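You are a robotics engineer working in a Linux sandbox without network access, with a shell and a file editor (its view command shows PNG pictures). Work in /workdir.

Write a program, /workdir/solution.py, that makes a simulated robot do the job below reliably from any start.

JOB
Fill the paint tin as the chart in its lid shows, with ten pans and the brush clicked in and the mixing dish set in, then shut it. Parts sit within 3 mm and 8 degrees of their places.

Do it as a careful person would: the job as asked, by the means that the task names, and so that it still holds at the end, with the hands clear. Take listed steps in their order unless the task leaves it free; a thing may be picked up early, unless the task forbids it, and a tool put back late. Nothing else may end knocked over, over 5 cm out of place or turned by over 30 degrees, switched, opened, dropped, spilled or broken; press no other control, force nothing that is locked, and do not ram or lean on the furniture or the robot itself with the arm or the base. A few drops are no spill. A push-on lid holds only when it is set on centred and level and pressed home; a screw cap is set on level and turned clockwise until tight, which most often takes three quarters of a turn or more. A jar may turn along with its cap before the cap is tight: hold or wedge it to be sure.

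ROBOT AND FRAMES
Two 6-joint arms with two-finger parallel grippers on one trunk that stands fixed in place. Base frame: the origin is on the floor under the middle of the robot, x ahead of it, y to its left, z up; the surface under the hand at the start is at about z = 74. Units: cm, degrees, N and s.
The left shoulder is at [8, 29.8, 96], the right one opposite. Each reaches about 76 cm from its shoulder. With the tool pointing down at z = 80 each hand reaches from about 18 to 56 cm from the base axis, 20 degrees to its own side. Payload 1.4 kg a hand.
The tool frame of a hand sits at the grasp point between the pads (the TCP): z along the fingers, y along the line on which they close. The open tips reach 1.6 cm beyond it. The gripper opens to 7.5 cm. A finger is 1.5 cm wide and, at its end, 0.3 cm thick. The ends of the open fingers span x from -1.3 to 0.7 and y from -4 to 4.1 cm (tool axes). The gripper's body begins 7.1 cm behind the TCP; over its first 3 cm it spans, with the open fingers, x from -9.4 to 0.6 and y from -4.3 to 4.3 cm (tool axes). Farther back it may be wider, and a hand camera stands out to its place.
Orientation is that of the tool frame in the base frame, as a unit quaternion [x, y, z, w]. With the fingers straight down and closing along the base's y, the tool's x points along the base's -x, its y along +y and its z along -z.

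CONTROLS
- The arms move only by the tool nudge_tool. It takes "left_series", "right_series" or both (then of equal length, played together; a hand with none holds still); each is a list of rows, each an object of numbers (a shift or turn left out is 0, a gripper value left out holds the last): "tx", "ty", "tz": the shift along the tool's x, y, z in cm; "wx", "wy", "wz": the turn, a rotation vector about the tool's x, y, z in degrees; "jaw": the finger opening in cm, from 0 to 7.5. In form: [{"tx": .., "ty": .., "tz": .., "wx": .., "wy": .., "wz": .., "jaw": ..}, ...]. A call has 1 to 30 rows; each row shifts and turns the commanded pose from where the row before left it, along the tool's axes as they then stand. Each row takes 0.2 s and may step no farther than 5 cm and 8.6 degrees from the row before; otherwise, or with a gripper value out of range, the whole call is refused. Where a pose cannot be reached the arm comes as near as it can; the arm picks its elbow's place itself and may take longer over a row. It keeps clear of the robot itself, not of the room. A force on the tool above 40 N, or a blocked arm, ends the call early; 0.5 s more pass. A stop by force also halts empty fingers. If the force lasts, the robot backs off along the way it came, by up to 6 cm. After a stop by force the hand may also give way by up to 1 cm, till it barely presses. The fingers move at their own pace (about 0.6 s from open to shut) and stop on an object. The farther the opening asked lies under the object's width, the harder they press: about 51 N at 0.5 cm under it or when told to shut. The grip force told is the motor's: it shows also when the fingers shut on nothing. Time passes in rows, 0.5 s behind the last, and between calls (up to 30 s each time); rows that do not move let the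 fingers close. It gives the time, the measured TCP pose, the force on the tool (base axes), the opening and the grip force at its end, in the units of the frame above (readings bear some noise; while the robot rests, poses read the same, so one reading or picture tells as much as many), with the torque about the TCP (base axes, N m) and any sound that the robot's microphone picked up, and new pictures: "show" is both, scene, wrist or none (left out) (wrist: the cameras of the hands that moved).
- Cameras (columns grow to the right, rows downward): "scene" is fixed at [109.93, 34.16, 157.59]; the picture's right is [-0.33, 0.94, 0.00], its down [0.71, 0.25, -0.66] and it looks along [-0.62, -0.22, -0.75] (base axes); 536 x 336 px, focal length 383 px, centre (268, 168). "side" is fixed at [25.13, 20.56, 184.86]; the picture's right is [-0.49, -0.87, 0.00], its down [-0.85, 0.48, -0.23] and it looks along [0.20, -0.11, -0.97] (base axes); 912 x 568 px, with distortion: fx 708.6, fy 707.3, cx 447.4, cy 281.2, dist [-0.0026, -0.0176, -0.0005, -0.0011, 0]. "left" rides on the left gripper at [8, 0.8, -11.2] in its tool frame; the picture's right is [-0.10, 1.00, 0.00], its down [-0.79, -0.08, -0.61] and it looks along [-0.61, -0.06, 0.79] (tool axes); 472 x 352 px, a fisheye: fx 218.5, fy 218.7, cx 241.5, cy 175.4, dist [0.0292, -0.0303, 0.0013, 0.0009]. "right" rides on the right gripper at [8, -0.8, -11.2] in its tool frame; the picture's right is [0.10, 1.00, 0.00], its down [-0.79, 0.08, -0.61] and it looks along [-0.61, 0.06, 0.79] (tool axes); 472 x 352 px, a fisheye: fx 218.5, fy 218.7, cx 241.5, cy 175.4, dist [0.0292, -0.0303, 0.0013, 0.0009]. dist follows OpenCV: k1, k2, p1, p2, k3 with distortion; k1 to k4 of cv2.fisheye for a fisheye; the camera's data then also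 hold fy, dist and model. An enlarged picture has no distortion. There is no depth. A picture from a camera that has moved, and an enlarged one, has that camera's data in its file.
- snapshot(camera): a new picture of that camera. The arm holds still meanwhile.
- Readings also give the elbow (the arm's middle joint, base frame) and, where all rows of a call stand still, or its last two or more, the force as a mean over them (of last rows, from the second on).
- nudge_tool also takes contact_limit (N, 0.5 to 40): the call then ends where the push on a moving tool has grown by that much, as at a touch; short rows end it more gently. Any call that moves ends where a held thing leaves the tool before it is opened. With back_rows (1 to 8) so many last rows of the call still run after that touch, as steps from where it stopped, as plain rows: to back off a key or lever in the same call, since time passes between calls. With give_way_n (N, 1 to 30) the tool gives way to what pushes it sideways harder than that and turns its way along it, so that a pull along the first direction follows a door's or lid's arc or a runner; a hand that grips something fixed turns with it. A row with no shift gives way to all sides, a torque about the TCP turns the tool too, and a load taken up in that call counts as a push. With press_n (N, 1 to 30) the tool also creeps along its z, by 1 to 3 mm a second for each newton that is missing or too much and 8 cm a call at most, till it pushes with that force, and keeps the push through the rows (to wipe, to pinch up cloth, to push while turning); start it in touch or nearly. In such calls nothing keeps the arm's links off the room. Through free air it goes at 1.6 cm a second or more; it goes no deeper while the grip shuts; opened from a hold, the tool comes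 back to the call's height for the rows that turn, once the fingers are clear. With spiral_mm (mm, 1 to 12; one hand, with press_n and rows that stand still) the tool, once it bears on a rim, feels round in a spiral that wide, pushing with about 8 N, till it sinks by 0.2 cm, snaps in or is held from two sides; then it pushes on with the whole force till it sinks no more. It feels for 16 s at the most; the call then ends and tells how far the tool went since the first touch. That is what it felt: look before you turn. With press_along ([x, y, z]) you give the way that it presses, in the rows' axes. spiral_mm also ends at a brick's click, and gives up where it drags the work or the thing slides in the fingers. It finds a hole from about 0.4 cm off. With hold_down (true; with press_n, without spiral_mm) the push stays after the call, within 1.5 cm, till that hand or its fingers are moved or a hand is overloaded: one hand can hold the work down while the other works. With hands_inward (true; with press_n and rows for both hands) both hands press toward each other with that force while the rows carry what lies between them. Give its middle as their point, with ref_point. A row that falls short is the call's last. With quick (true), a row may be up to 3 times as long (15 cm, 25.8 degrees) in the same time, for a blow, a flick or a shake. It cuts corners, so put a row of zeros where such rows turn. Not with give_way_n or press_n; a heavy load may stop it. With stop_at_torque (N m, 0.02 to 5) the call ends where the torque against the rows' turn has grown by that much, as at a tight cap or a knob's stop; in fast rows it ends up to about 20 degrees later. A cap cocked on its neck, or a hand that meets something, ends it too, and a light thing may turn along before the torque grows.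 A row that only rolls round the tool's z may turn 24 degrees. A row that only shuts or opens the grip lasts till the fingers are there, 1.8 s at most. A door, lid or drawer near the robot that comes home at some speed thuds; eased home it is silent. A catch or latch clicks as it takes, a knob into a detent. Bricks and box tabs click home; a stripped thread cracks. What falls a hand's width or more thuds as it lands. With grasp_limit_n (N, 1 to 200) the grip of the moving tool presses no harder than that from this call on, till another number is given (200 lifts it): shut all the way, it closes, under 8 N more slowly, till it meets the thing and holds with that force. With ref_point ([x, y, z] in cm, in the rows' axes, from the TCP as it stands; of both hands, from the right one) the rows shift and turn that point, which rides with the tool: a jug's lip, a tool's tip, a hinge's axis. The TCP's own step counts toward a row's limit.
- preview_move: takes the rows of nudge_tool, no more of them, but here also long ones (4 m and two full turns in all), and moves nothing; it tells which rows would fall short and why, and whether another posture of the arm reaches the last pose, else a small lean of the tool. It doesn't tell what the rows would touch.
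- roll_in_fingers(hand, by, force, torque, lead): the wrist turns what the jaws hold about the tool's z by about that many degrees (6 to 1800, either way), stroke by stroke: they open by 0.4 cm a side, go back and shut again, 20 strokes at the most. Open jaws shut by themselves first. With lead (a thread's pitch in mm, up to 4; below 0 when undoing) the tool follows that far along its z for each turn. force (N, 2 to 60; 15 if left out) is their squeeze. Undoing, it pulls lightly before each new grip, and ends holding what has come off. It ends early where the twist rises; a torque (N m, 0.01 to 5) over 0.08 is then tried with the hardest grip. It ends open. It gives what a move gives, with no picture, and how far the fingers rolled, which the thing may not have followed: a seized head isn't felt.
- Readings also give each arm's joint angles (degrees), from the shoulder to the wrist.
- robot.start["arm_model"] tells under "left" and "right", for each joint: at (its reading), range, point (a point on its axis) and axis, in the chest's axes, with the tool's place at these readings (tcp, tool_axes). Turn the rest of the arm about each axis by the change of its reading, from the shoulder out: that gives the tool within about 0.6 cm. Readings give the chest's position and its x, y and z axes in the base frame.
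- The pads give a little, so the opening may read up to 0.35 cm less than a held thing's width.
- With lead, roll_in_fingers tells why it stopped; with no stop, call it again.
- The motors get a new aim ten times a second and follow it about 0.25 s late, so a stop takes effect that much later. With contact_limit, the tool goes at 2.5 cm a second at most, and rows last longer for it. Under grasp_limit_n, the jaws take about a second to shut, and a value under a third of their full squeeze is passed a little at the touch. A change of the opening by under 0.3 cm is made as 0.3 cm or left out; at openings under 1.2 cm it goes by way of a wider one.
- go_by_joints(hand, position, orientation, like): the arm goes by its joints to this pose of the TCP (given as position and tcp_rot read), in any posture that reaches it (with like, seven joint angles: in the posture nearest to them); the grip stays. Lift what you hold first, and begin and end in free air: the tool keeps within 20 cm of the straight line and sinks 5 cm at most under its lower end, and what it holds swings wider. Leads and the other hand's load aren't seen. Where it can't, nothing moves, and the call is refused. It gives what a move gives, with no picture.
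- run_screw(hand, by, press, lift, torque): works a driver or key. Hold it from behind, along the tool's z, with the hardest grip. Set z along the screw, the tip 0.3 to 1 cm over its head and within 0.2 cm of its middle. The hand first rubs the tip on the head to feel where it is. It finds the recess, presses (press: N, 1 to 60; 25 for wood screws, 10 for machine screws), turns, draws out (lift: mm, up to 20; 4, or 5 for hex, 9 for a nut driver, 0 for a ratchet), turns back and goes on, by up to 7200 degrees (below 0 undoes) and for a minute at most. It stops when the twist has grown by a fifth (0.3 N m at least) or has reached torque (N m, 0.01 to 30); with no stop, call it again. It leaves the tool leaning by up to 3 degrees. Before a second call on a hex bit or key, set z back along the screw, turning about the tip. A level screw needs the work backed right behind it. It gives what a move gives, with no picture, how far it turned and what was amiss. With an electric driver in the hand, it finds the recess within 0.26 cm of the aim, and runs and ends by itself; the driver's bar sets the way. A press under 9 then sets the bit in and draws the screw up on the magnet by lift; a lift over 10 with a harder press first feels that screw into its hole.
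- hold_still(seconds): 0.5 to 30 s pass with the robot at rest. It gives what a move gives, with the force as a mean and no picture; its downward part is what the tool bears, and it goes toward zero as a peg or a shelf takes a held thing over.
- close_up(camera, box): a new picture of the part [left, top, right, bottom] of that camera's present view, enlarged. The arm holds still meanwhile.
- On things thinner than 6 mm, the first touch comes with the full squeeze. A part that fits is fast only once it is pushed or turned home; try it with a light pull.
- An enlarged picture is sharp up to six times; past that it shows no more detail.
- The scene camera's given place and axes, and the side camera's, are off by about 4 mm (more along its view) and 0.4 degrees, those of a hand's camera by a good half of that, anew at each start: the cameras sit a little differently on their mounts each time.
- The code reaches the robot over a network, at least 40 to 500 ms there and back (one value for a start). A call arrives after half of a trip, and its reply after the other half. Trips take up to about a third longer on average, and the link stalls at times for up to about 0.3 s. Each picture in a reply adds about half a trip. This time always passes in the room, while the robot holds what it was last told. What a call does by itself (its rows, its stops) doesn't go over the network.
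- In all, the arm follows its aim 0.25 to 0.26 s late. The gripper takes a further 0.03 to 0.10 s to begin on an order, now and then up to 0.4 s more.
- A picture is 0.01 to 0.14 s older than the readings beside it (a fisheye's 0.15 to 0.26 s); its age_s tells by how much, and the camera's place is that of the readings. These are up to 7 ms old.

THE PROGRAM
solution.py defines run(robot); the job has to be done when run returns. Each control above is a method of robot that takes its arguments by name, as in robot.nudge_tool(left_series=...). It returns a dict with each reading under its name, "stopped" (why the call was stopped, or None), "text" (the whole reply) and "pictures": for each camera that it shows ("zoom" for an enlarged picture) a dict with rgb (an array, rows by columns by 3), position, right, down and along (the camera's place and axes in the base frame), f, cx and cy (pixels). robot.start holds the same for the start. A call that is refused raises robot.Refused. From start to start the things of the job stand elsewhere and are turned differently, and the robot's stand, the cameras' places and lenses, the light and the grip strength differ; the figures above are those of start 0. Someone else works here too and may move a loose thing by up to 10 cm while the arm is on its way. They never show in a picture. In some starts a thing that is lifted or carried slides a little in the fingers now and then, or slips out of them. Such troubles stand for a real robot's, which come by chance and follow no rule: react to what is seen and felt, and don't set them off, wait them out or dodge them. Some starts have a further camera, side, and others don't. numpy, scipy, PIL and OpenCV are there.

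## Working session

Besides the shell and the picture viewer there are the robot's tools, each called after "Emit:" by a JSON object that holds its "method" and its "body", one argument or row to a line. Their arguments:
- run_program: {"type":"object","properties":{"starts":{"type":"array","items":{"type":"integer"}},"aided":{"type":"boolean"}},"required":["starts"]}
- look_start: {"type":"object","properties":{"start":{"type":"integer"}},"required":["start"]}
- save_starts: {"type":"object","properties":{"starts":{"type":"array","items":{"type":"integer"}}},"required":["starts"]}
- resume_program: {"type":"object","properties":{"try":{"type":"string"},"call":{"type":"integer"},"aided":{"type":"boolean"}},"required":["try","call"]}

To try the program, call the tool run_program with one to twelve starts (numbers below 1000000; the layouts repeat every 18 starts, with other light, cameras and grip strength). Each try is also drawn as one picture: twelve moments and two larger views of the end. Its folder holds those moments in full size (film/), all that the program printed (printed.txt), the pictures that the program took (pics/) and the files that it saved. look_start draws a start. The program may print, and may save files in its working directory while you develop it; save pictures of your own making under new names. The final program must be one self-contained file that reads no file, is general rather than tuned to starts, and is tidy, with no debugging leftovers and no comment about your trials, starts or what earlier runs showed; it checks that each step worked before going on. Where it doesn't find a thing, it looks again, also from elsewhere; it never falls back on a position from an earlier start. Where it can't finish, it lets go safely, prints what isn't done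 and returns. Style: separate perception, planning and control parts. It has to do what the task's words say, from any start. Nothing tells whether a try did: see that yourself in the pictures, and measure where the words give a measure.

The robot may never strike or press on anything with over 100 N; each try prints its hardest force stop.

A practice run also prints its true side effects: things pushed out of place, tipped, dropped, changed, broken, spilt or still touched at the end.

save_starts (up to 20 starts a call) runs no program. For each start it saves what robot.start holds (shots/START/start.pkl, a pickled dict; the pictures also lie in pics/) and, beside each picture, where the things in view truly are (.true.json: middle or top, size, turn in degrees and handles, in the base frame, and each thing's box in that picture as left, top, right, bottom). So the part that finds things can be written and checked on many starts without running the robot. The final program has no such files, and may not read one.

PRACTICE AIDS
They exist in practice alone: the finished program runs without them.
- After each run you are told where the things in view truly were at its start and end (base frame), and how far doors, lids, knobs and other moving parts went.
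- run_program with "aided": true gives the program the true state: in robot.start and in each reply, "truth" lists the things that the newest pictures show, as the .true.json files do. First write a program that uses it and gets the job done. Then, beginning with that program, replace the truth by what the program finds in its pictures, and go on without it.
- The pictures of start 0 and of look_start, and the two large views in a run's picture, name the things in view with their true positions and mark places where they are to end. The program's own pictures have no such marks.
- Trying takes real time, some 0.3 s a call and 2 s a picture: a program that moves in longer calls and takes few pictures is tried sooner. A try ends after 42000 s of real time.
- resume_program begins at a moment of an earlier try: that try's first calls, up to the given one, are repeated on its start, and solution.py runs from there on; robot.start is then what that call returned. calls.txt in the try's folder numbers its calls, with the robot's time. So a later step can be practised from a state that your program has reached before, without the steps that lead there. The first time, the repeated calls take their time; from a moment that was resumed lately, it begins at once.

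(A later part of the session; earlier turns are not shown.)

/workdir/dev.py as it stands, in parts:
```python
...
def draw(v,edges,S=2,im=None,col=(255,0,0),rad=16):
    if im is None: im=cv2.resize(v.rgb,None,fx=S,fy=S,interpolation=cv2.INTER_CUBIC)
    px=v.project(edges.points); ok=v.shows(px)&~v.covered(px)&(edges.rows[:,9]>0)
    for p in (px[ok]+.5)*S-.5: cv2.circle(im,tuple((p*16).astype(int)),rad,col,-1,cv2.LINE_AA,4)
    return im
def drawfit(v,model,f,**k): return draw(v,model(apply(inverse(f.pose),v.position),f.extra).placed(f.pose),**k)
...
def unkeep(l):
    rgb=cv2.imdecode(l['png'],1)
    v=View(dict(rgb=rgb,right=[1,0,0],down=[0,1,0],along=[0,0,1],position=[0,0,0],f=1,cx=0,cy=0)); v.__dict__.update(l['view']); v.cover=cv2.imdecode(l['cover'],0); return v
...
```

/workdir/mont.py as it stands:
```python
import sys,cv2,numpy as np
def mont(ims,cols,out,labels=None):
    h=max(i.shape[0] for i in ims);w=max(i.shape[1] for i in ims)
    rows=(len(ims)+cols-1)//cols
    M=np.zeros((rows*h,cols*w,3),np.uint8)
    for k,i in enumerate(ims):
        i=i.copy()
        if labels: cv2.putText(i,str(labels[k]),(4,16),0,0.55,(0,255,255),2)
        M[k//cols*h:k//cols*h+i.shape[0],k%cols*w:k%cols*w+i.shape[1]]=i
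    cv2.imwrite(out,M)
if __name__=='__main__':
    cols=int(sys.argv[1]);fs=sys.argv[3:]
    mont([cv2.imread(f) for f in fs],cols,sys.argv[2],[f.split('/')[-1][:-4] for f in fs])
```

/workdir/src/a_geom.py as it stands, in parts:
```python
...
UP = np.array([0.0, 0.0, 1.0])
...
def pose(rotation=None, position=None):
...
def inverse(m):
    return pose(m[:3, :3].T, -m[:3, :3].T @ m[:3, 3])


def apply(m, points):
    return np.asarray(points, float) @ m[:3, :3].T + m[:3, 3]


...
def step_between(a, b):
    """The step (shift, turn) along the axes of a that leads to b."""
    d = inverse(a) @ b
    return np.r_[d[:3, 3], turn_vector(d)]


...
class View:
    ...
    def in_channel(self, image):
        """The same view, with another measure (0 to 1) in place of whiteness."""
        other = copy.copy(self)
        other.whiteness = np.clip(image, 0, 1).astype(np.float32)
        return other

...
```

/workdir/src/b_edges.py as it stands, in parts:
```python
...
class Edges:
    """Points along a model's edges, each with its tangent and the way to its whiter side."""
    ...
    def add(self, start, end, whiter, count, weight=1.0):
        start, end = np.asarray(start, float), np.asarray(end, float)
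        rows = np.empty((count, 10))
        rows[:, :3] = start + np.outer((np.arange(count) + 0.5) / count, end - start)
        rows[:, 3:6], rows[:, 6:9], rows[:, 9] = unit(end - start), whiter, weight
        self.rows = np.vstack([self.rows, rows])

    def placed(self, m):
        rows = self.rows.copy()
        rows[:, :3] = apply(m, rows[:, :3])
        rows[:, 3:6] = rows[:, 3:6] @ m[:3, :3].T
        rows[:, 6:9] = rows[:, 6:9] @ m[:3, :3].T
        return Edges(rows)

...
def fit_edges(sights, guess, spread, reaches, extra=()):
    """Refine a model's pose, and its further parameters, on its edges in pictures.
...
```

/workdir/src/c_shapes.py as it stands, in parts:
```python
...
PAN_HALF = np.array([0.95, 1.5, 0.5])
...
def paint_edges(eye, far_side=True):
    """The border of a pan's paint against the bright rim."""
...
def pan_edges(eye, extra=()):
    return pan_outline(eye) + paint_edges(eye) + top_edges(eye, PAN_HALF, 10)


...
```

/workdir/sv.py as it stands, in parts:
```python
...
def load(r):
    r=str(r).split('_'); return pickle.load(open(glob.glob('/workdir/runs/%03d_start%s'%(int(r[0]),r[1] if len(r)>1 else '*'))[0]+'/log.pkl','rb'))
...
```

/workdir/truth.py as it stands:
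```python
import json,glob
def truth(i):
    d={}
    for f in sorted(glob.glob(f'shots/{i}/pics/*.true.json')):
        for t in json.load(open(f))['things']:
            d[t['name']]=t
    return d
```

```bash
cd /workdir && cat src/n_hand.py src/p_survey.py src/q_parts.py src/w_run.py src/x2.py build.py
```

```text
# =============================================================================
# Control: an arm with its camera and fingers
# =============================================================================


class Hand(Arm):
    """An arm that also takes pictures, each placed where the arm's readings put its camera."""

    def __init__(self, robot, side):
        super().__init__(robot, side)
        self.lens = View(robot.start["pictures"][side])
        self.given_mount = self.mount = inverse(self.tool) @ self.lens.pose
        self.outward = 1.0 if side == "left" else -1.0
        self.partner, self.parked = None, False

    def station(self, azimuth, radius, height, tilt):
        """A pose in the air in front of the shoulder; the azimuth counts away from the other arm."""
        azimuth *= self.outward
        place = self.kin.shoulder + radius * turn([0, 0, azimuth])[:, 0]
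        return pose(hand_turn(azimuth, tilt), [*place[:2], height])

    def park(self, fence=None):
        if not self.parked:
            self.travel(self.station(38, 24, 100, 0), fence)
            self.parked = True

    def go(self, target, fence=None, **options):
        """Travel to a pose, once the other arm is out of the way."""
        self.partner.park(fence)
        self.parked = False
        return self.travel(target, fence, **options)

    def _view(self, picture):
        view = View(picture)
        self.tool = view.pose @ inverse(self.given_mount)
        view.pose = self.tool @ self.mount
        cover_hand(view, self.tool, self.jaw, 0.12)
        dbg('view', view)
        return view

    def look(self):
        return self._view(self.robot.snapshot(camera=self.side)["pictures"][self.side])

    def zoom(self, point, half):
        """An enlarged picture of what lies within half (cm) of a point."""
        lens = self.lens
        lens.pose = self.tool @ self.mount
        reach = np.clip(half * lens.focal[0] / length(point - lens.position), 8, lens.size.min() / 2 - 1)
        middle = np.clip(lens.project(point), reach, lens.size - reach)
        box = [int(round(v)) for v in (*(middle - reach), *(middle + reach))]
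        return self._view(self.robot.close_up(camera=self.side, box=box)["pictures"]["zoom"])

    def calibrate(self):
        """Find the camera's place on the hand from a picture of the fingers."""
        for azimuth, height in ((15, 96), (0, 90), (30, 92), (-15, 94)):
            self.go(self.station(azimuth, 26, height, 0), jaw=3.4)
            self.play([self.command] * 2, show="wrist")
            self.given_mount = self.mount = inverse(self.tool) @ View(self.reply["pictures"][self.side]).pose
            view = self.zoom(apply(self.tool, [0, 0, 0.5]), 3.6)
            fit = fit_fingers(view, self.tool, self.jaw)
            dbg('fingers', fit.share, step_between(self.tool, fit.pose)[:3])
            if fit.share > 0.68:
                self.mount = inverse(fit.pose) @ view.pose
                return


def make_hands(robot):
    left, right = Hand(robot, "left"), Hand(robot, "right")
    left.partner, right.partner = right, left
    right.park()
    for hand in (right, left):
        hand.calibrate()
    return left, right
# =============================================================================
# Control: looking for things
# =============================================================================

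# Hand (0 left, 1 right), azimuth and tilt of the poses from which the table is surveyed.
STATIONS = [(0, 10, 17), (0, -25, 17), (1, -25, 17), (1, 10, 17), (0, 45, 17), (0, 80, 17), (0, 75, -8),
            (0, 25, -8), (0, -25, -8), (1, -55, 17), (1, -25, -8), (1, 25, -8)]


def visit_stations(hands, scene):
    """Go to each station in turn, and give the hand that is there."""
    for index, azimuth, tilt in STATIONS:
        hand = hands[index]
        hand.go(hand.station(azimuth, 34 if tilt > 0 else 27, 103, tilt), scene.fence, jaw=7.5)
        yield hand


def survey_tin(hands, scene):
    """Find the open tin and read its chart."""
    for hand in visit_stations(hands, scene):
        view = hand.look()
        ahead = view.position + 17.0 * unit(view.pose[:3, 2] * [1, 1, 0])
        rough = search_tin(view, shift(*(ahead[:2] - [0, 5.9]), TABLE_Z + 0.8), 24.0, np.arange(0, 360, 8), 0.5)
        view = hand.zoom(apply(rough, [0, 5.9, 0]), 15.0)
        fit = find_tin(view, rough, 2.5, scene.chart)
        dbg('tin', fit and (fit.share, fit.count, fit.pose[:3, 3]))
        if fit is not None:
            scene.tin, scene.raised = fit.pose, fit.extra[0]
            scene.chart = scene.chart or read_chart(view, fit)
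            if scene.chart:
                return True
    return False


def see_tin(hand, scene, held=None):
    """Measure the tin anew from where the hand is. False if it is not in sight."""
    view = hand.look()
    if held is not None:
        cover_solid(view, apply(hand.tool, held.corners), 0.15)
    fit = track_tin(view, scene.tin, scene.raised, scene.chart)
    dbg('see tin', fit and (fit.share, fit.count, step_between(scene.tin, fit.pose), fit.extra))
    if fit is not None:
        scene.tin, scene.raised = fit.pose, fit.extra[0]
    return fit is not None


def examine(hand, scene, done, least, wanted, tin_too=False):
    """Look closely at the spots in view, the plainest first, until done() holds."""
    checked = []
    for place, strength in find_spots(hand.look()):
        if done() or strength < least or len(checked) >= 14:
            break
        if (wanted(place) and (tin_too or not scene.on_tin(place, 1.0))
                and all(length(place - other) > 3.5 for other in checked)):
            checked.append(place)
            parts = find_parts(hand.zoom(place, 7.5), place)
            dbg('spot', place, strength, [(part.name, part.share) for part in parts])
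            scene.absorb(parts, tin_too)
    return checked


def survey_parts(hands, scene, done):
    """Search the table from all stations, more finely each round, until done() holds."""
    checked = []

    def wanted(place):
        in_reach = min(length((place - hand.kin.shoulder)[:2]) for hand in hands) < 73.0 and place[0] > 5.0
        return (in_reach and length((place - hand.tool[:3, 3])[:2]) < 42.0
                and all(part.distance(place) > 2.0 for part in scene.loose if part.name != "blank")
                and sum(length(place - other) < 2.5 for other in checked) < tries)

    for least, tries, stations in ((5.0, 1, 5), (2.3, 2, None), (1.6, 3, None)):
        for hand in itertools.islice(visit_stations(hands, scene), stations):
            checked += examine(hand, scene, done, least, wanted)
            if done():
                return True
        if tries > 1 and any(part.name == "blank" and abs(part.pose[2, 2]) < 0.6 for part in scene.loose):
            break
    return False


def look_out(hand, place):
    """A pose from which the hand's camera overlooks the surroundings of a place."""
    offset = (place - hand.kin.shoulder)[:2]
    azimuth = heading(offset) * hand.outward
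    radius = np.clip(length(offset) - 6.0, 22.0, 48.0)
    return hand.station(azimuth, radius, 93.0, np.interp(radius, (22.0, 48.0), (-5.0, 20.0)))


def search_near(hand, scene, name, place):
    """Look for a part round the place where it was lost, also on the tin."""
    for side in (0.0, 12.0, -12.0):
        hand.go(look_out(hand, place + side * unit(np.cross(UP, place - hand.kin.shoulder))), scene.fence, jaw=7.5)
        if length((place - scene.tin[:3, 3])[:2]) < 28.0:
            see_tin(hand, scene)
        for tin_too in (False, True):
            examine(hand, scene, lambda: scene.get(name) is not None, 2.0,
                    lambda spot: length((spot - place)[:2]) < 16.0 and scene.on_tin(spot, 1.0) == tin_too, tin_too)
        if scene.get(name) is not None:
            return True
    return False
# =============================================================================
# Control: taking a part, seating it, putting it down
# =============================================================================

RIB_HEIGHT = 0.35


def hover_over(hand, scene, part, direct):
    """Look at a part from above its best grasp. Gives the part, the grasp and whether it is direct."""
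    _, grasp, _ = plan_grasp(hand.kin, scene, within_reach(hand.kin, scene, part), direct)
    for _ in range(4):
        above = shift(z=HOVER) @ within_reach(hand.kin, scene, part).pose @ grasp.tool
        hand.go(above, scene.fence, jaw=grasp.opening)
        view = hand.zoom(part.position, 4.0 + part.half[1])
        seen = [other for other in find_parts(view, part.position) if other.apart(part.position) < 9.0]
        same = [other for other in seen if other.name == part.name
                or (part.name == "blank" or other.name == "blank" and not part.upright)
                and other.apart(part.position) < 2.5]
        found = min(same, key=lambda other: other.apart(part.position), default=None) or refit_lying(view, part)
        dbg('hover', part.name, [(p.name, p.share) for p in seen], found and step_between(part.pose, found.pose))
        scene.forget(part)
        scene.absorb(seen)
        if found is None or not same and part.half is PAN_HALF and paint_name(view, found.pose) != part.name:
            return None
        part = found
        scene.forget(part)
        scene.loose.append(part)
        if scene.on_tin(part.position, 4.0):
            see_tin(hand, scene)
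        cost, grasp, onward = plan_grasp(hand.kin, scene, part, direct, near=hand.tool)
        dbg('plan', cost, grasp.tilt, grasp.lean, grasp.width, onward)
        gap = step_between(hand.tool, shift(z=HOVER) @ part.pose @ grasp.tool)
        if np.isfinite(cost) and length(gap[:3]) < 4.0 and length(gap[3:]) < 16.0:
            return part, grasp, onward
    return None


def take(hand, scene, part, grasp):
    """Close the fingers on a part and lift it. Gives the part in the tool's frame, or None."""
    hand.land(shift(z=1.2) @ part.pose @ grasp.tool, 1.5, jaw=grasp.opening)
    for looks in range(5):
        part = refit_lying(hand.zoom(part.position, 1.8 + part.half[1]), part)
        dbg('take', part and (part.share, grasp.miss(part, hand.tool), step_between(part.pose @ grasp.tool, hand.tool)))
        if part is None or not np.isfinite(hand.kin.strain(shift(z=0.5) @ part.pose @ grasp.tool)) and looks > 2:
            hand.rise(HOVER)
            return None
        if looks == 4 or grasp.miss(part, hand.tool) < 1.1 + 0.2 * looks:
            break
        for landings in range(8):
            hand.land(part.pose @ grasp.tool, 1.8)
            if grasp.miss(part, hand.tool) < 0.8 + 0.08 * landings:
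                break
    held = part.at(inverse(hand.tool) @ part.pose)
    held.pose[1, 3] = 0.0
    hand.grip(0.0)
    dbg('gripped', hand.jaw)
    if not grasp.width - 0.45 < hand.jaw < grasp.opening - 0.4:
        hand.grip(grasp.opening)
        hand.rise(HOVER)
        return None
    hand.sink(-1.0)
    hand.rise(HOVER - 1.0)
    return held


def holding(hand):
    return hand.jaw > 0.5


def see_held(hand, held):
    """The held part as it now sits in the fingers; None if it is not to be made out."""
    place = apply(hand.tool, held.position)
    view = hand.zoom(place, 1.2 + held.half[1])
    part = refit_held(view, held.at(hand.tool @ held.pose))
    dbg('held', part and (part.share, step_between(hand.tool @ held.pose, part.pose)))
    return part and part.at(inverse(hand.tool) @ part.pose)


def seat_error(scene, seat, held, tool):
    """How far a held part is from its seat, along the tin's axes; the worse of its two ends."""
    ends = np.array([[0, 1, 0], [0, -1, 0]]) * min(held.half[1], 2.0)
    errors = apply(inverse(scene.tin) @ tool @ held.pose, ends) - apply(seat, ends)
    if held.name == "brush":
        errors *= [0.4, 0.6, 1.0]
    return np.abs(errors[:, :2]).max(), errors[:, 2].mean()


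def line_up(hand, scene, seat, held, tolerance):
    """Hover so that lowering the shoulder alone brings the held part onto its seat."""
    entry = shift(z=RIB_HEIGHT) @ seat

    def miss():
        joints = hand.joints
        for _ in range(2):
            joints = hand.swung(joints, seat_error(scene, entry, held, hand.kin.forward(joints))[1])
        return seat_error(scene, entry, held, hand.kin.forward(joints))[0]

    for landings in range(24):
        goal = hand.kin.solve(scene.tin @ entry @ inverse(held.pose))
        hand.land(hand.kin.forward(hand.swung(goal, -1.6 if landings == 0 else -1.2)), 1.2)
        allowed = tolerance + 0.004 * landings
        dbg('line up', miss())
        if not holding(hand):
            return None
        if landings == 0 or miss() < allowed:
            held = see_held(hand, held)
            if held is None or not see_tin(hand, scene, held):
                return None
            if miss() < allowed + 0.015:
                break
    return held


def press_home(hand, scene, point, most):
    """Push into the tin ever harder, until a click is heard."""
    for force in range(6, most + 1, 6):
        if hand.heard("snap", "click"):
            return True
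        if not hand.press(-scene.tin[:3, 2], apply(hand.tool, point), [force - 4, force - 2, force, force]):
            break
        dbg('press', force, hand.force, hand.sounds)
    return hand.heard("snap", "click")


def let_go(hand, room):
    hand.relax()
    hand.grip(min(hand.jaw + room, 7.5))
    hand.sink(-1.2)
    hand.rise(HOVER - 1.2)


def seat_part(hand, scene, held):
    """Bring a held part into its seat and let go. Gives whether it clicked; None if it is not in."""
    for attempt in range(8):
        cost, seat = plan_seat(hand.kin, scene, held.name, inverse(held.pose))
        if not np.isfinite(cost):
            return None
        above = shift(z=HOVER - 1.0) @ scene.tin @ seat @ inverse(held.pose)
        if length(above[:3, 3] - hand.tool[:3, 3]) > 3.5 or attempt == 0:
            hand.go(above, scene.fence)
            if not holding(hand) or not see_tin(hand, scene, held):
                return None
            if length((scene.tin @ seat @ inverse(held.pose) - above)[:2, 3]) > 3.5:
                continue
        lined = line_up(hand, scene, seat, held, 0.05)
        if lined is None:
            return None
        held = lined
        hand.heard()
        hand.sink(seat_error(scene, seat, held, hand.tool)[1] + 0.3)
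        see_tin(hand, scene, held)
        aside, height = seat_error(scene, seat, held, hand.tool)
        dbg('sunk', aside, height, hand.force, hand.sounds)
        if aside < 0.16 and height < 0.3 or aside < 0.1:
            clicked = press_home(hand, scene, held.position, 6 if held.name == "dish" else 24)
            let_go(hand, 0.7)
            return clicked
        hand.relax()
        hand.sink(-2.0)
    return None


def see_seated(hand, scene, name):
    """How high a part stands over its seat; None if it is not there."""
    if not see_tin(hand, scene):
        return None
    seat = scene.tin @ scene.seats[name]
    part = refit_seated(hand.zoom(seat[:3, 3], 1.8 + Part(name, seat).half[1]), Part(name, seat))
    error = None if part is None else step_between(seat, part.pose)
    dbg('seated', name, part and (part.share, error))
    if part is None or np.abs(error[:2]).max() > 0.28 or abs(error[5]) > 5.0:
        return None
    return error[2]


def set_down(hand, scene, held, holds):
    """Put a held part down on a bare place from where it can be taken better."""
    kins = [hand.kin, hand.partner.kin]
    for lie, hold in plan_set_downs(hand.kin, kins, scene, held.name, holds):
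        hand.go(shift(z=HOVER) @ lie @ hold, scene.fence)
        if not holding(hand):
            return
        view = hand.look()
        cover_solid(view, apply(hand.tool, held.corners), 0.4)
        if is_bare(view, lie[:3, 3], 1.3 + held.half[1]):
            break
    hand.land(shift(z=-3.0) @ hand.command, 1.2)
    hand.feel_down(5.0)
    place = hand.tool @ inverse(hold)
    dbg('set down', place[:3, 3], hand.force)
    let_go(hand, 1.6)
    scene.loose.append(held.at(place))


def place_part(hands, scene, name):
    """One attempt to bring a part to its seat, or nearer to it."""
    part = scene.get(name)
    hand = min(hands, key=lambda hand: plan_grasp(hand.kin, scene, within_reach(hand.kin, scene, part))[0])
    plan = hover_over(hand, scene, part, True)
    if plan is None:
        search_near(hand, scene, name, part.position)
        return
    part, grasp, direct = plan
    held = take(hand, scene, part, grasp)
    if held is None:
        return
    scene.forget(part)
    clicked = seat_part(hand, scene, held) if direct else None
    if clicked is not None:
        if see_seated(hand, scene, name) is not None:
            scene.seated.add(name)
            dbg('DONE', name, clicked)
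            return
    elif holding(hand):
        hand.rise(2.0)
        set_down(hand, scene, held, set_down_holds(part, grasp))
    if scene.get(name) is None:
        search_near(hand, scene, name, hand.tool[:3, 3])
# =============================================================================
# The job
# =============================================================================


def run(robot):
    hands, scene = make_hands(robot), Scene()
    if not survey_tin(hands, scene):
        print("Not done: the tin was not found.")
        return
    dbg('chart', scene.chart)
    survey_parts(hands, scene, lambda: not scene.missing())
    scene.set_fence()
    dbg('MISSING', scene.missing(), scene.fence)
    for name in scene.seats:
        for _ in range(6):
            if name not in scene.seated and scene.get(name) is not None:
                dbg('PART', name)
                place_part(hands, scene, name)
    for hand in hands:
        hand.park(scene.fence)
import pickle,sys,traceback
np.set_printoptions(precision=2, suppress=True, linewidth=250, legacy='1.25')
LOG=[]; CLOCK=[0]
def _f(a):
    if isinstance(a,(float,np.floating)): return '%.2f'%a
    if isinstance(a,(list,tuple)): return '('+' '.join(_f(x) for x in a)+')'
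    return str(a)
def dbg(tag,*a):
    if tag=='view':
        v=a[0]; LOG.append(dict(view={k:b for k,b in v.__dict__.items() if k not in('rgb','whiteness','cover')},png=cv2.imencode('.jpg',v.rgb,[1,97,cv2.IMWRITE_JPEG_SAMPLING_FACTOR,cv2.IMWRITE_JPEG_SAMPLING_FACTOR_444])[1],cover=cv2.imencode('.png',v.cover)[1],notes=[])); return
    if tag=='data':
        LOG[-1].update(a[0]); return
    line=tag+' '+' '.join(_f(x) for x in a); print('%d|%d|%d'%(CLOCK[0],CALLS[0],len(LOG)-1),line)
    if LOG: LOG[-1]['notes'].append(line)
CALLS=[0]
class _Spy:
    def __init__(s,r): s.r=r; s.start=r.start; s.Refused=r.Refused; s.truth={}
    def __getattr__(s,n):
        def f(**k):
            r=getattr(s.r,n)(**k); CALLS[0]+=1; CLOCK[0]=r.get('clock',CLOCK[0])
            for t in r.get('truth',[]): s.truth[t['name']]=t
            if r.get('stopped') or 'out of reach' in r.get('text',''): dbg('STOP',n,r.get('stopped'),[l for l in r['text'].splitlines() if 'reach' in l])
            for l in r.get('text','').splitlines():
                if l.startswith('heard') and 'snap' not in l: dbg(l)
            return r
        return f
_run=run
def run(robot):
    global SPY
    SPY=_Spy(robot)
    try: _run(SPY)
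    finally: pickle.dump(LOG,open('log.pkl','wb'))
import glob,sys,re
s=''.join(open(f).read().rstrip('\n')+'\n\n\n' for f in sorted(glob.glob('/workdir/src/[a-w]_*.py')))
if len(sys.argv)==1: s=''.join(l for l in s.splitlines(True) if not l.lstrip().startswith('dbg('))
for f in sys.argv[1:]: s+=open(f).read()+'\n'
compile(s,'solution.py','exec')
open('/workdir/solution.py','w').write(s.rstrip('\n')+'\n')
```

```bash
cd /workdir && cat t24.py && cat t25.py && cat dev.py && cat sv.py && ls runs | tail -30
```

```text
from sv import *
import time
L=load(25); rng=np.random.default_rng(0); bad=[]; t0=time.time(); n=0
for i,T,r in pickle.load(open('v/tin25.pkl','rb')):
    v=unkeep(L[i])
    for far in(0,0,1):
        g=pose(position=rng.normal(0,1.3,3)+far*10*unit(rng.normal(0,1,3)*[1,1,0]))@moved(T,np.r_[0,0,0,rng.normal(0,3,2),rng.normal(0,3+far*10)])
        f=track_tin(v,g,0,CHART); n+=1
        if f is None or length(step_between(T,f.pose)[:3])>.12: bad.append((i,far,f and (round(f.share,2),step_between(T,f.pose).round(2))))
print(n,time.time()-t0,bad)
from sv import *
L=load(25); items=[]; prior=None
for i,l in enumerate(L):
    N=l['notes']
    if any(n.startswith('gripped 2.') for n in N):
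        v=unkeep(l); c=v.position+13.7*v.rays(v.size/2.); ps=find_pans(v,c)
        prior=(inverse(v.pose)@ps[0].pose,ps[0].name,i) if ps else None
    if any(n.startswith('held') for n in N) and prior: items.append((i,)+prior)
pickle.dump(items,open('v/held25.pkl','wb')); print([(i,n) for i,_,n,_ in items])
import sys,pickle,json,glob
for f in sorted(glob.glob('/workdir/src/[a-w]_*.py')): exec(compile(open(f).read(),f,'exec'))
from mont import mont
from truth import truth
np.set_printoptions(precision=3,suppress=True,linewidth=200)
def loadpic(f):
    d=json.load(open(f[:-4]+'.json')); d['rgb']=cv2.imread(f)[:,:,::-1].copy(); return d
def save(name,rgb): cv2.imwrite('/workdir/v/'+name+'.png',np.ascontiguousarray(rgb[:,:,::-1]))
def meas(r,h): return pose(Rotation.from_quat(r[h+'_tcp_rot']).as_matrix(),r[h+'_position'])
def draw(v,edges,S=2,im=None,col=(255,0,0),rad=16):
    if im is None: im=cv2.resize(v.rgb,None,fx=S,fy=S,interpolation=cv2.INTER_CUBIC)
    px=v.project(edges.points); ok=v.shows(px)&~v.covered(px)&(edges.rows[:,9]>0)
    for p in (px[ok]+.5)*S-.5: cv2.circle(im,tuple((p*16).astype(int)),rad,col,-1,cv2.LINE_AA,4)
    return im
def drawfit(v,model,f,**k): return draw(v,model(apply(inverse(f.pose),v.position),f.extra).placed(f.pose),**k)
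def plot(series,w=500,h=300,title=''):
    im=np.full((h,w,3),255,np.uint8)
    X=np.concatenate([s[0] for s in series]);Y=np.concatenate([s[1] for s in series])
    x0,x1,y0,y1=X.min(),X.max()+1e-9,Y.min(),Y.max()+1e-9
    f=lambda x,y:np.column_stack([50+(np.asarray(x)-x0)/(x1-x0)*(w-60),h-25-(np.asarray(y)-y0)/(y1-y0)*(h-45)]).astype(int)
    for t in np.linspace(0,1,5):
        p=f([x0+t*(x1-x0)],[y0+t*(y1-y0)])[0]
        cv2.line(im,(p[0],20),(p[0],h-25),(220,220,220));cv2.line(im,(50,p[1]),(w-10,p[1]),(220,220,220))
        cv2.putText(im,f'{x0+t*(x1-x0):.2f}',(p[0]-20,h-8),0,.4,(0,0,0));cv2.putText(im,f'{y0+t*(y1-y0):.2f}',(2,p[1]+4),0,.4,(0,0,0))
    for s,c in zip(series,[(200,0,0),(0,0,200),(0,150,0),(0,150,200),(150,0,150),(100,100,0)]*3):
        P=f(s[0],s[1]); cv2.polylines(im,[P],False,c,1,cv2.LINE_AA)
        for p in P: cv2.circle(im,tuple(p),2,c,-1)
    cv2.putText(im,title,(55,14),0,.5,(0,0,0))
    return im
MOUNT=np.array([[-0.097, -0.7872, -0.609, 7.9408], [0.9953, -0.0768, -0.0592, 0.7652], [-0.0002, -0.6118, 0.791, -11.153], [0.0, 0.0, 0.0, 1.0]])
_u,_,_vt=np.linalg.svd(MOUNT[:3,:3]);MOUNT[:3,:3]=_u@_vt
def tint(v,im):
    m=cv2.resize(v.cover,im.shape[1::-1],interpolation=cv2.INTER_NEAREST)>0
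    im=im.copy(); im[m]=(im[m]*.6+np.array([0,100,0])).astype(np.uint8); return im
def unkeep(l):
    rgb=cv2.imdecode(l['png'],1)
    v=View(dict(rgb=rgb,right=[1,0,0],down=[0,1,0],along=[0,0,1],position=[0,0,0],f=1,cx=0,cy=0)); v.__dict__.update(l['view']); v.cover=cv2.imdecode(l['cover'],0); return v
def runlog(n): return pickle.load(open(glob.glob(f'/workdir/runs/{n:03d}_*')[0]+'/log.pkl','rb'))
def survey_logs():
    for d in sorted(glob.glob('/workdir/runs/01[12]_*')):
        L=pickle.load(open(d+'/log.pkl','rb')); yield int(d.split('start')[1]),L[:-1],L[-1]['truth']
def dbg(*a): pass
SHORT=lambda n:{'mixing':'dish','pocket':'brush'}.get(n.split()[0],n.split()[0])
CHART='yellow orange red pink purple blue teal green brown black'.split()
def true_scene(T):
    sc=Scene(); t=T['paint tin']; sc.tin=pose(turn([0,0,t['yaw']]),np.array(t['centre'])-[0,0,.6]); sc.chart=CHART
    sc.loose=[Part(SHORT(k),pose(turn([0,0,t['yaw']-90*('pocket' in k)]),t['centre'])) for k,t in T.items() if 'pan' in k or 'dish' in k or 'pocket' in k]
    sc.set_fence(); return sc
from dev import *
import sys
def load(r):
    r=str(r).split('_'); return pickle.load(open(glob.glob('/workdir/runs/%03d_start%s'%(int(r[0]),r[1] if len(r)>1 else '*'))[0]+'/log.pkl','rb'))
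if __name__=='__main__':
    L=load(sys.argv[1]); ids=[int(i) for i in sys.argv[2:]]
    ims=[]
    for i in ids:
        im=unkeep(L[i]).rgb[:,:,::-1]; S=330 if len(ids)>4 else 472
        o=np.zeros((S,S,3),np.uint8); k=S/max(im.shape[:2]); im=cv2.resize(im,None,fx=k,fy=k,interpolation=cv2.INTER_AREA); o[:im.shape[0],:im.shape[1]]=im[:S,:S]; ims.append(o)
    mont(ims,4 if len(ids)>4 else len(ids),'v/m.png',[str(i) for i in ids])
010_start9
011_start18
011_start19
011_start20
011_start21
011_start22
011_start23
011_start24
011_start25
011_start26
012_start28
012_start29
012_start30
012_start31
012_start33
012_start34
012_start35
013_start9
014_start9
015_start17
016_start2
017_start2
018_start2
019_start2
020_start2
021_start2
022_start2
023_start1
024_start1
025_start2
```

```bash
cd /workdir && cat > t26.py <<'E'
from sv import *
L=load(25); items=pickle.load(open('v/held25.pkl','rb'))
print([(i,n) for i,_,n,_ in items])
ims=[];labs=[]
seen=set()
for i,P,n,k in items:
    if (n,k) in seen: continue
    seen.add((n,k))
    v=unkeep(L[i]); g=v.pose@P
    im=draw(v,pan_edges(apply(inverse(g),v.position)).placed(g),S=1,rad=10) if 0 else v.rgb.copy()
    vv=copy.copy(v); vv.cover=np.zeros_like(v.cover)
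    im=draw(vv,pan_edges(apply(inverse(g),v.position)).placed(g),S=1,rad=12)
    ims.append(im[60:420,60:420,::-1]); labs.append(f'{i} {n}')
mont(ims[:12],4,'v/m.png',labs[:12])
E
python3 t26.py
```

```text
[(35, 'yellow'), (37, 'yellow'), (39, 'yellow'), (41, 'yellow'), (43, 'yellow'), (45, 'yellow'), (47, 'yellow'), (63, 'yellow'), (65, 'yellow'), (80, 'orange'), (82, 'orange'), (84, 'orange'), (86, 'orange'), (128, 'pink'), (132, 'pink'), (134, 'pink'), (162, 'blue'), (164, 'blue'), (166, 'blue'), (175, 'teal'), (177, 'teal'), (179, 'teal'), (181, 'teal'), (246, 'green'), (248, 'green'), (258, 'brown'), (260, 'brown'), (263, 'brown'), (265, 'brown'), (267, 'brown'), (269, 'brown'), (271, 'brown'), (273, 'brown'), (276, 'brown'), (278, 'brown'), (280, 'brown'), (283, 'brown'), (285, 'brown'), (287, 'brown'), (289, 'brown'), (291, 'brown'), (294, 'brown'), (296, 'brown'), (298, 'brown'), (301, 'brown'), (303, 'brown'), (305, 'brown'), (363, 'black'), (365, 'black')]
```

View /workdir/v/m.png

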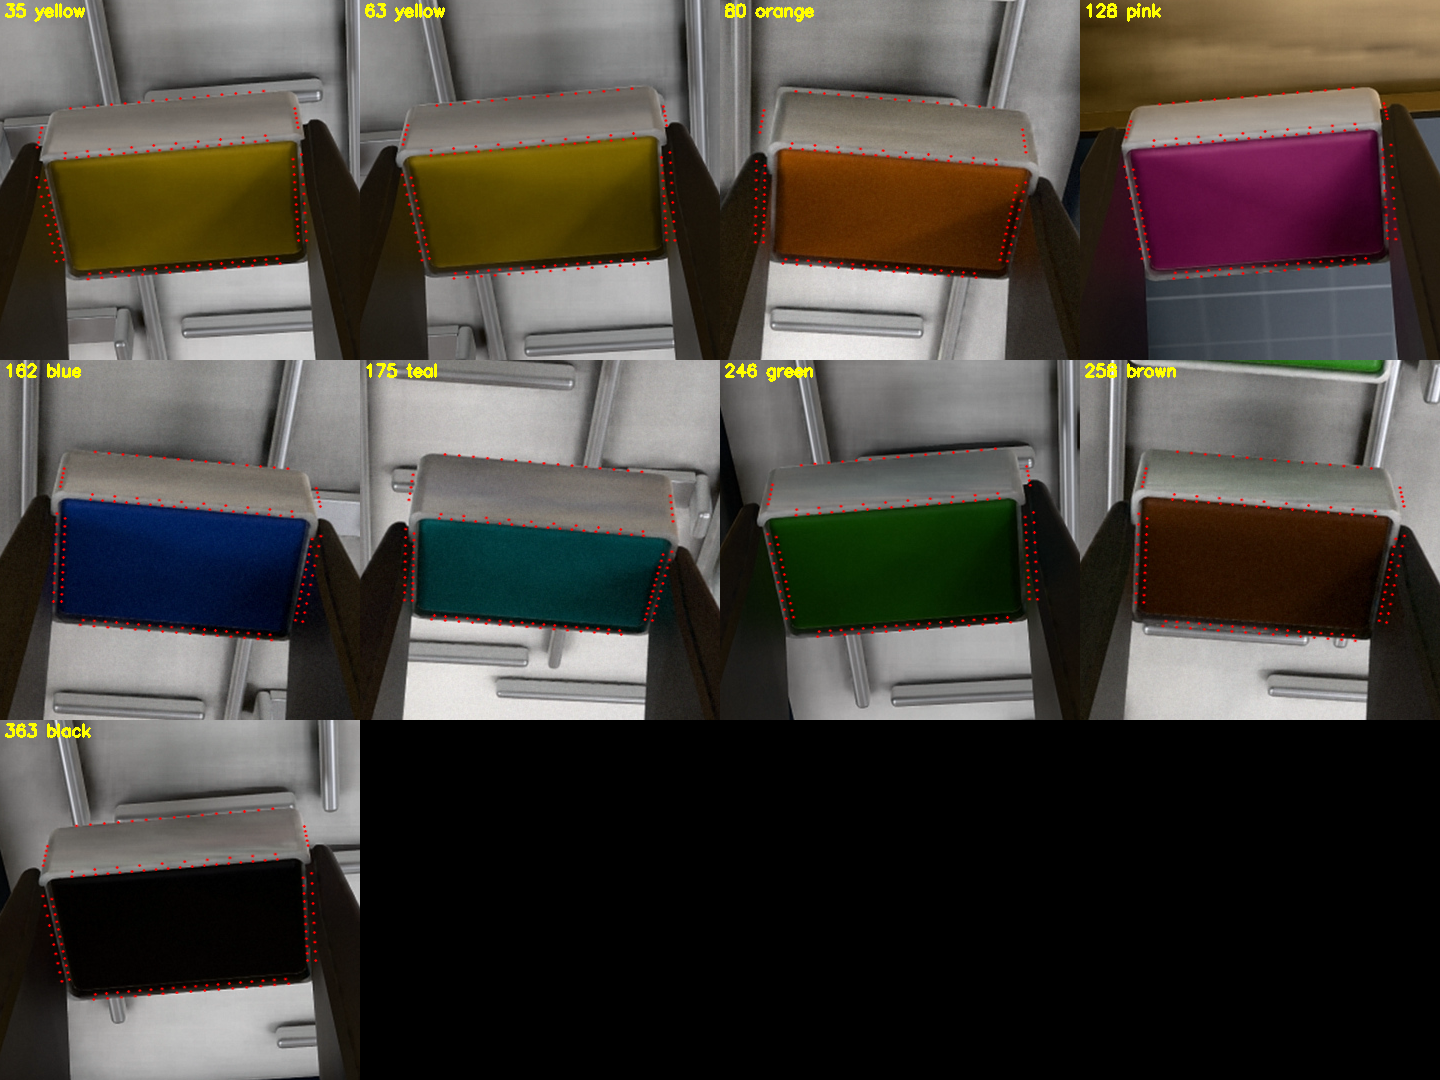

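```bash
cd /workdir && cat > t26.py <<'E'
from sv import *
L=load(25); items=pickle.load(open('v/held25.pkl','rb'))
def hp(eye,extra=()):
    edges=paint_edges(eye,far_side=False)
    out=np.array([-np.sign(eye[0]),0,0]); m=out*(PAN_HALF[0]-0.0)+UP*PAN_HALF[2]
    edges.add(m-[0,1.0,0],m+[0,1.0,0],out,18)
    return edges
ims=[];labs=[];seen=set()
for i,P,n,k in items:
    v=unkeep(L[i]); g=v.pose@P; v.cover[:]=0
    f=fit_edges([(v,hp)],g,[.4,.4,.4,5,10,5],(0.25,0.15,0.1,0.06,0.04,0.03))
    s=step_between(g,f.pose); eye=apply(inverse(g),v.position)
    print(i,n,'%.2f'%f.share,f.count,(s*[np.sign(eye[0]),1,1,1,np.sign(eye[0]),1]).round(2),eye.round(1))
    if (n,k) in seen: continue
    seen.add((n,k))
    im=drawfit(v,hp,f,S=1,rad=12)
    ims.append(im[60:420,60:420,::-1]); labs.append(f'{i} {n}')
mont(ims[:12],4,'v/m.png',labs[:12])
E
python3 t26.py
```

```text
35 yellow 1.00 60 [ 0.02  0.05  0.03 -0.07 -0.55 -0.29] [-9.   1.2 12. ]
37 yellow 1.00 60 [ 0.01  0.05  0.02  0.13 -0.56 -0.18] [-9.   1.2 12. ]
39 yellow 0.90 54 [-0.05  0.05  0.02  0.58  2.97  0.13] [-9.   1.2 12. ]
41 yellow 1.00 60 [ 0.03  0.05  0.04  0.15 -0.82 -0.02] [-9.   1.2 12. ]
43 yellow 0.93 56 [ 0.03  0.05  0.02  0.11 -1.08 -0.06] [-9.   1.2 12. ]
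45 yellow 0.93 56 [ 0.01  0.05  0.04  0.53  0.37 -0.03] [-9.   1.2 12. ]
47 yellow 1.00 60 [ 0.02  0.05  0.03 -0.03 -0.56 -0.32] [-9.   1.2 12. ]
63 yellow 1.00 60 [ 0.05 -0.04  0.02 -0.78 -0.97 -0.47] [-8.9  1.2 11.9]
65 yellow 0.98 59 [ 0.05 -0.05  0.   -0.81 -1.02 -0.45] [-8.9  1.2 11.9]
80 orange 0.97 58 [-0.   -0.12 -0.01  0.08 -0.38 -0.17] [ 9.9  0.7 11. ]
82 orange 0.83 50 [-0.07 -0.12  0.    1.11  3.26 -0.9 ] [ 9.9  0.7 11. ]
84 orange 0.97 58 [-0.   -0.12 -0.02  0.42 -0.49 -0.42] [ 9.9  0.7 11. ]
86 orange 0.83 50 [-0.05 -0.11 -0.    1.02  2.15 -0.8 ] [ 9.9  0.7 11. ]
128 pink 0.93 56 [ 0.09 -0.04  0.04 -0.3  -4.13 -0.29] [-7.6  1.  12.9]
132 pink 0.95 57 [-0.02 -0.03  0.07  1.21  2.73  0.56] [-7.6  1.  12.9]
134 pink 0.93 56 [-0.09 -0.02  0.09  3.56  7.89  1.54] [-7.6  1.  12.9]
162 blue 1.00 60 [ 0.01  0.06  0.   -0.48 -0.68  0.14] [ 8.6  0.8 12.1]
164 blue 1.00 60 [ 0.01  0.06  0.   -0.11 -0.67 -0.14] [ 8.6  0.8 12.1]
166 blue 0.98 59 [ 0.01  0.06  0.01 -0.05 -0.74 -0.13] [ 8.6  0.8 12.1]
175 teal 0.95 57 [ 0.03 -0.04  0.02  0.27 -0.53 -0.18] [11.1  0.8  9.8]
177 teal 0.93 56 [ 0.03 -0.04  0.02  0.28 -0.52 -0.12] [11.1  0.8  9.8]
179 teal 0.97 58 [ 0.05 -0.04  0.03  0.42 -0.62 -0.31] [11.1  0.8  9.8]
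181 teal 0.88 53 [ 0.03 -0.04  0.02  0.33 -0.88  0.05] [11.1  0.8  9.8]
246 green 1.00 60 [ 0.02 -0.09  0.02 -0.14 -0.6  -0.04] [-8.9  1.  11.9]
248 green 0.98 59 [ 0.02 -0.09  0.02 -0.05 -0.64  0.06] [-8.9  1.  11.9]
258 brown 0.90 54 [-0.1   0.09  0.01  2.89  7.39 -1.65] [ 8.6  0.8 12.1]
260 brown 0.98 59 [ 0.09  0.09  0.09  0.73 -0.81 -0.42] [ 8.6  0.8 12.1]
263 brown 1.00 60 [ 0.07  0.08  0.06  0.46 -0.65 -0.17] [ 8.6  0.8 12.1]
265 brown 0.95 57 [ 0.06  0.08  0.04  0.7  -0.66 -0.31] [ 8.6  0.8 12.1]
267 brown 1.00 60 [ 0.07  0.08  0.06  0.43 -0.66 -0.1 ] [ 8.6  0.8 12.1]
269 brown 1.00 60 [ 0.07  0.08  0.07  0.6  -0.68 -0.22] [ 8.6  0.8 12.1]
271 brown 1.00 60 [ 0.07  0.08  0.07  0.33 -0.69 -0.01] [ 8.6  0.8 12.1]
273 brown 0.83 50 [-0.05  0.1   0.09  3.48  7.36 -1.76] [ 8.6  0.8 12.1]
276 brown 0.92 55 [ 0.06  0.08  0.05  0.1  -0.24 -0.01] [ 8.6  0.8 12.1]
278 brown 1.00 60 [ 0.07  0.09  0.04  1.3  -0.88 -0.44] [ 8.6  0.8 12.1]
280 brown 0.97 58 [ 0.08  0.09  0.07  0.8  -0.76 -0.2 ] [ 8.6  0.8 12.1]
283 brown 0.98 59 [ 0.08  0.08  0.07  0.79 -0.76 -0.16] [ 8.6  0.8 12.1]
285 brown 0.98 59 [ 0.07  0.08  0.06  0.76 -0.72 -0.13] [ 8.6  0.8 12.1]
287 brown 0.93 56 [ 0.07  0.09  0.07  1.19 -0.44 -0.29] [ 8.6  0.8 12.1]
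289 brown 1.00 60 [ 0.08  0.08  0.06  0.81 -0.77 -0.13] [ 8.6  0.8 12.1]
291 brown 0.98 59 [ 0.07  0.08  0.06  0.65 -0.72 -0.02] [ 8.6  0.8 12.1]
294 brown 0.98 59 [ 0.07  0.08  0.06  0.97 -0.63 -0.15] [ 8.6  0.8 12.1]
296 brown 0.92 55 [ 0.04  0.09  0.06  1.37  1.39 -0.26] [ 8.6  0.8 12.1]
298 brown 1.00 60 [ 0.08  0.09  0.07  1.06 -0.76 -0.21] [ 8.6  0.8 12.1]
301 brown 0.82 49 [0.02 0.08 0.06 0.96 1.33 0.08] [ 8.6  0.8 12.1]
303 brown 0.90 54 [ 0.08  0.09  0.06  1.79 -1.35 -0.37] [ 8.6  0.8 12.1]
305 brown 1.00 60 [ 0.07  0.09  0.07  1.17 -1.18 -0.01] [ 8.6  0.8 12.1]
363 black 1.00 60 [ 0.04 -0.01  0.04  0.26 -0.56  0.1 ] [-9.  1. 12.]
365 black 1.00 60 [ 0.03 -0.01  0.03  0.26 -0.53  0.12] [-9.  1. 12.]
```

```bash
cd /workdir && cat > t26.py <<'E'
from sv import *
L=load(25); items=pickle.load(open('v/held25.pkl','rb'))
def far(eye,extra=()):
    edges=Edges()
    out=np.array([-np.sign(eye[0]),0,0]); m=out*(PAN_HALF[0]-0.025)+UP*PAN_HALF[2]
    edges.add(m-[0,1.1,0],m+[0,1.1,0],out,22)
    return edges
near=lambda eye,_:paint_edges(eye,far_side=False)
for p in (1,0.4,0.2):
  S=[]
  for i,P,n,k in items:
    v=unkeep(L[i]); g=v.pose@P; v.cover[:]=0
    dark=v.in_channel(np.minimum(((v.rgb.min(2)+8)/255.)**(p*1.6),1))
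    f=fit_edges([(v,near),(dark,far)],g,[.3,.2,.3,1,8,1],(0.15,0.1,0.06,0.04,0.03))
    s=step_between(g,f.pose); eye=apply(inverse(g),v.position)
    S.append(np.r_[f.share,s*[np.sign(eye[0]),1,1,1,np.sign(eye[0]),1]])
    if abs(s[4])>1.5 or f.share<.9: print(p,i,n,'%.2f'%f.share,f.count,S[-1][1:].round(2))
  print(p,np.median(S,0),np.std(S,0))
E
python3 t26.py
```

```text
1 43 yellow 0.89 57 [ 0.01  0.05  0.02 -0.11 -0.13 -0.01]
1 86 orange 0.83 53 [-0.07 -0.11 -0.    0.68  3.19 -0.52]
1 128 pink 0.92 59 [ 0.07 -0.04  0.04  0.07 -3.01 -0.13]
1 132 pink 0.92 59 [-0.05 -0.04  0.06  0.59  4.33  0.24]
1 134 pink 0.92 59 [-0.02 -0.03  0.06  0.81  2.5   0.32]
1 181 teal 0.88 56 [ 0.   -0.04  0.01  0.26 -0.18  0.13]
1 258 brown 0.84 54 [-0.01  0.09  0.03  0.73  2.65 -0.44]
1 273 brown 0.86 55 [-0.01  0.08  0.05  0.38  3.38 -0.07]
1 296 brown 0.88 56 [0.   0.08 0.05 0.73 2.69 0.14]
1 301 brown 0.81 52 [0.04 0.08 0.06 0.64 0.08 0.25]
1 303 brown 0.86 55 [ 0.05  0.09  0.05  1.3  -0.19 -0.13]
1 [ 0.984  0.015  0.056  0.039  0.324  0.365 -0.048] [0.053 0.031 0.069 0.024 0.36  1.108 0.175]
0.4 43 yellow 0.94 60 [ 0.03  0.05  0.01  0.01 -1.6  -0.12]
0.4 86 orange 0.81 52 [-0.07 -0.12 -0.    0.65  3.01 -0.5 ]
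0.4 128 pink 0.95 61 [ 0.07 -0.04  0.04  0.01 -3.22 -0.15]
0.4 134 pink 0.89 57 [ 0.02 -0.04  0.04  0.07 -0.12  0.11]
0.4 181 teal 0.95 61 [ 0.05 -0.04  0.02  0.17 -1.81  0.16]
0.4 258 brown 0.91 58 [ 0.09  0.08  0.03  0.09 -2.56 -0.09]
0.4 273 brown 0.97 62 [ 0.1   0.08  0.05  0.14 -2.65 -0.02]
0.4 276 brown 0.89 57 [ 0.04  0.08  0.05  0.14  0.58 -0.02]
0.4 301 brown 0.81 52 [0.04 0.08 0.05 0.55 0.04 0.22]
0.4 303 brown 0.86 55 [ 0.05  0.09  0.05  1.27 -0.31 -0.13]
0.4 [ 0.984  0.037  0.056  0.037  0.247  0.156 -0.093] [0.048 0.031 0.07  0.024 0.366 0.908 0.151]
0.2 39 yellow 0.95 61 [ 0.02  0.04 -0.01 -0.3  -1.66 -0.34]
0.2 41 yellow 0.97 62 [ 0.04  0.05  0.03 -0.1  -1.68 -0.11]
0.2 43 yellow 0.98 63 [ 0.04  0.05  0.01  0.02 -1.84 -0.13]
0.2 45 yellow 0.88 56 [ 0.01  0.05  0.03  0.13  0.17 -0.12]
0.2 86 orange 0.92 59 [ 0.02 -0.12 -0.02  0.19 -1.64 -0.28]
0.2 128 pink 0.92 59 [ 0.07 -0.04  0.04 -0.17 -3.27 -0.15]
0.2 132 pink 0.89 57 [ 0.02 -0.04  0.05  0.15 -0.06  0.13]
0.2 134 pink 0.95 61 [ 0.07 -0.04  0.04 -0.21 -3.3  -0.15]
0.2 175 teal 0.89 57 [ 0.01 -0.04  0.02  0.24 -0.11 -0.11]
0.2 181 teal 0.98 63 [ 0.05 -0.04  0.02  0.15 -2.    0.17]
0.2 258 brown 0.89 57 [ 0.09  0.08  0.03  0.09 -2.67 -0.09]
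0.2 273 brown 0.97 62 [ 0.1   0.08  0.05  0.23 -2.81 -0.03]
0.2 276 brown 0.88 56 [ 0.04  0.08  0.05  0.25  0.55 -0.03]
0.2 278 brown 0.75 48 [-0.05  0.09  0.02  0.6   4.94 -0.12]
0.2 287 brown 0.88 56 [ 0.06  0.08  0.06  0.64  0.03 -0.05]
0.2 301 brown 0.78 50 [0.   0.08 0.06 0.63 2.11 0.29]
0.2 303 brown 0.78 50 [-0.    0.09  0.05  1.1   2.22 -0.08]
0.2 [ 0.969  0.036  0.056  0.032  0.222  0.057 -0.085] [0.06  0.031 0.07  0.025 0.363 1.318 0.142]
```

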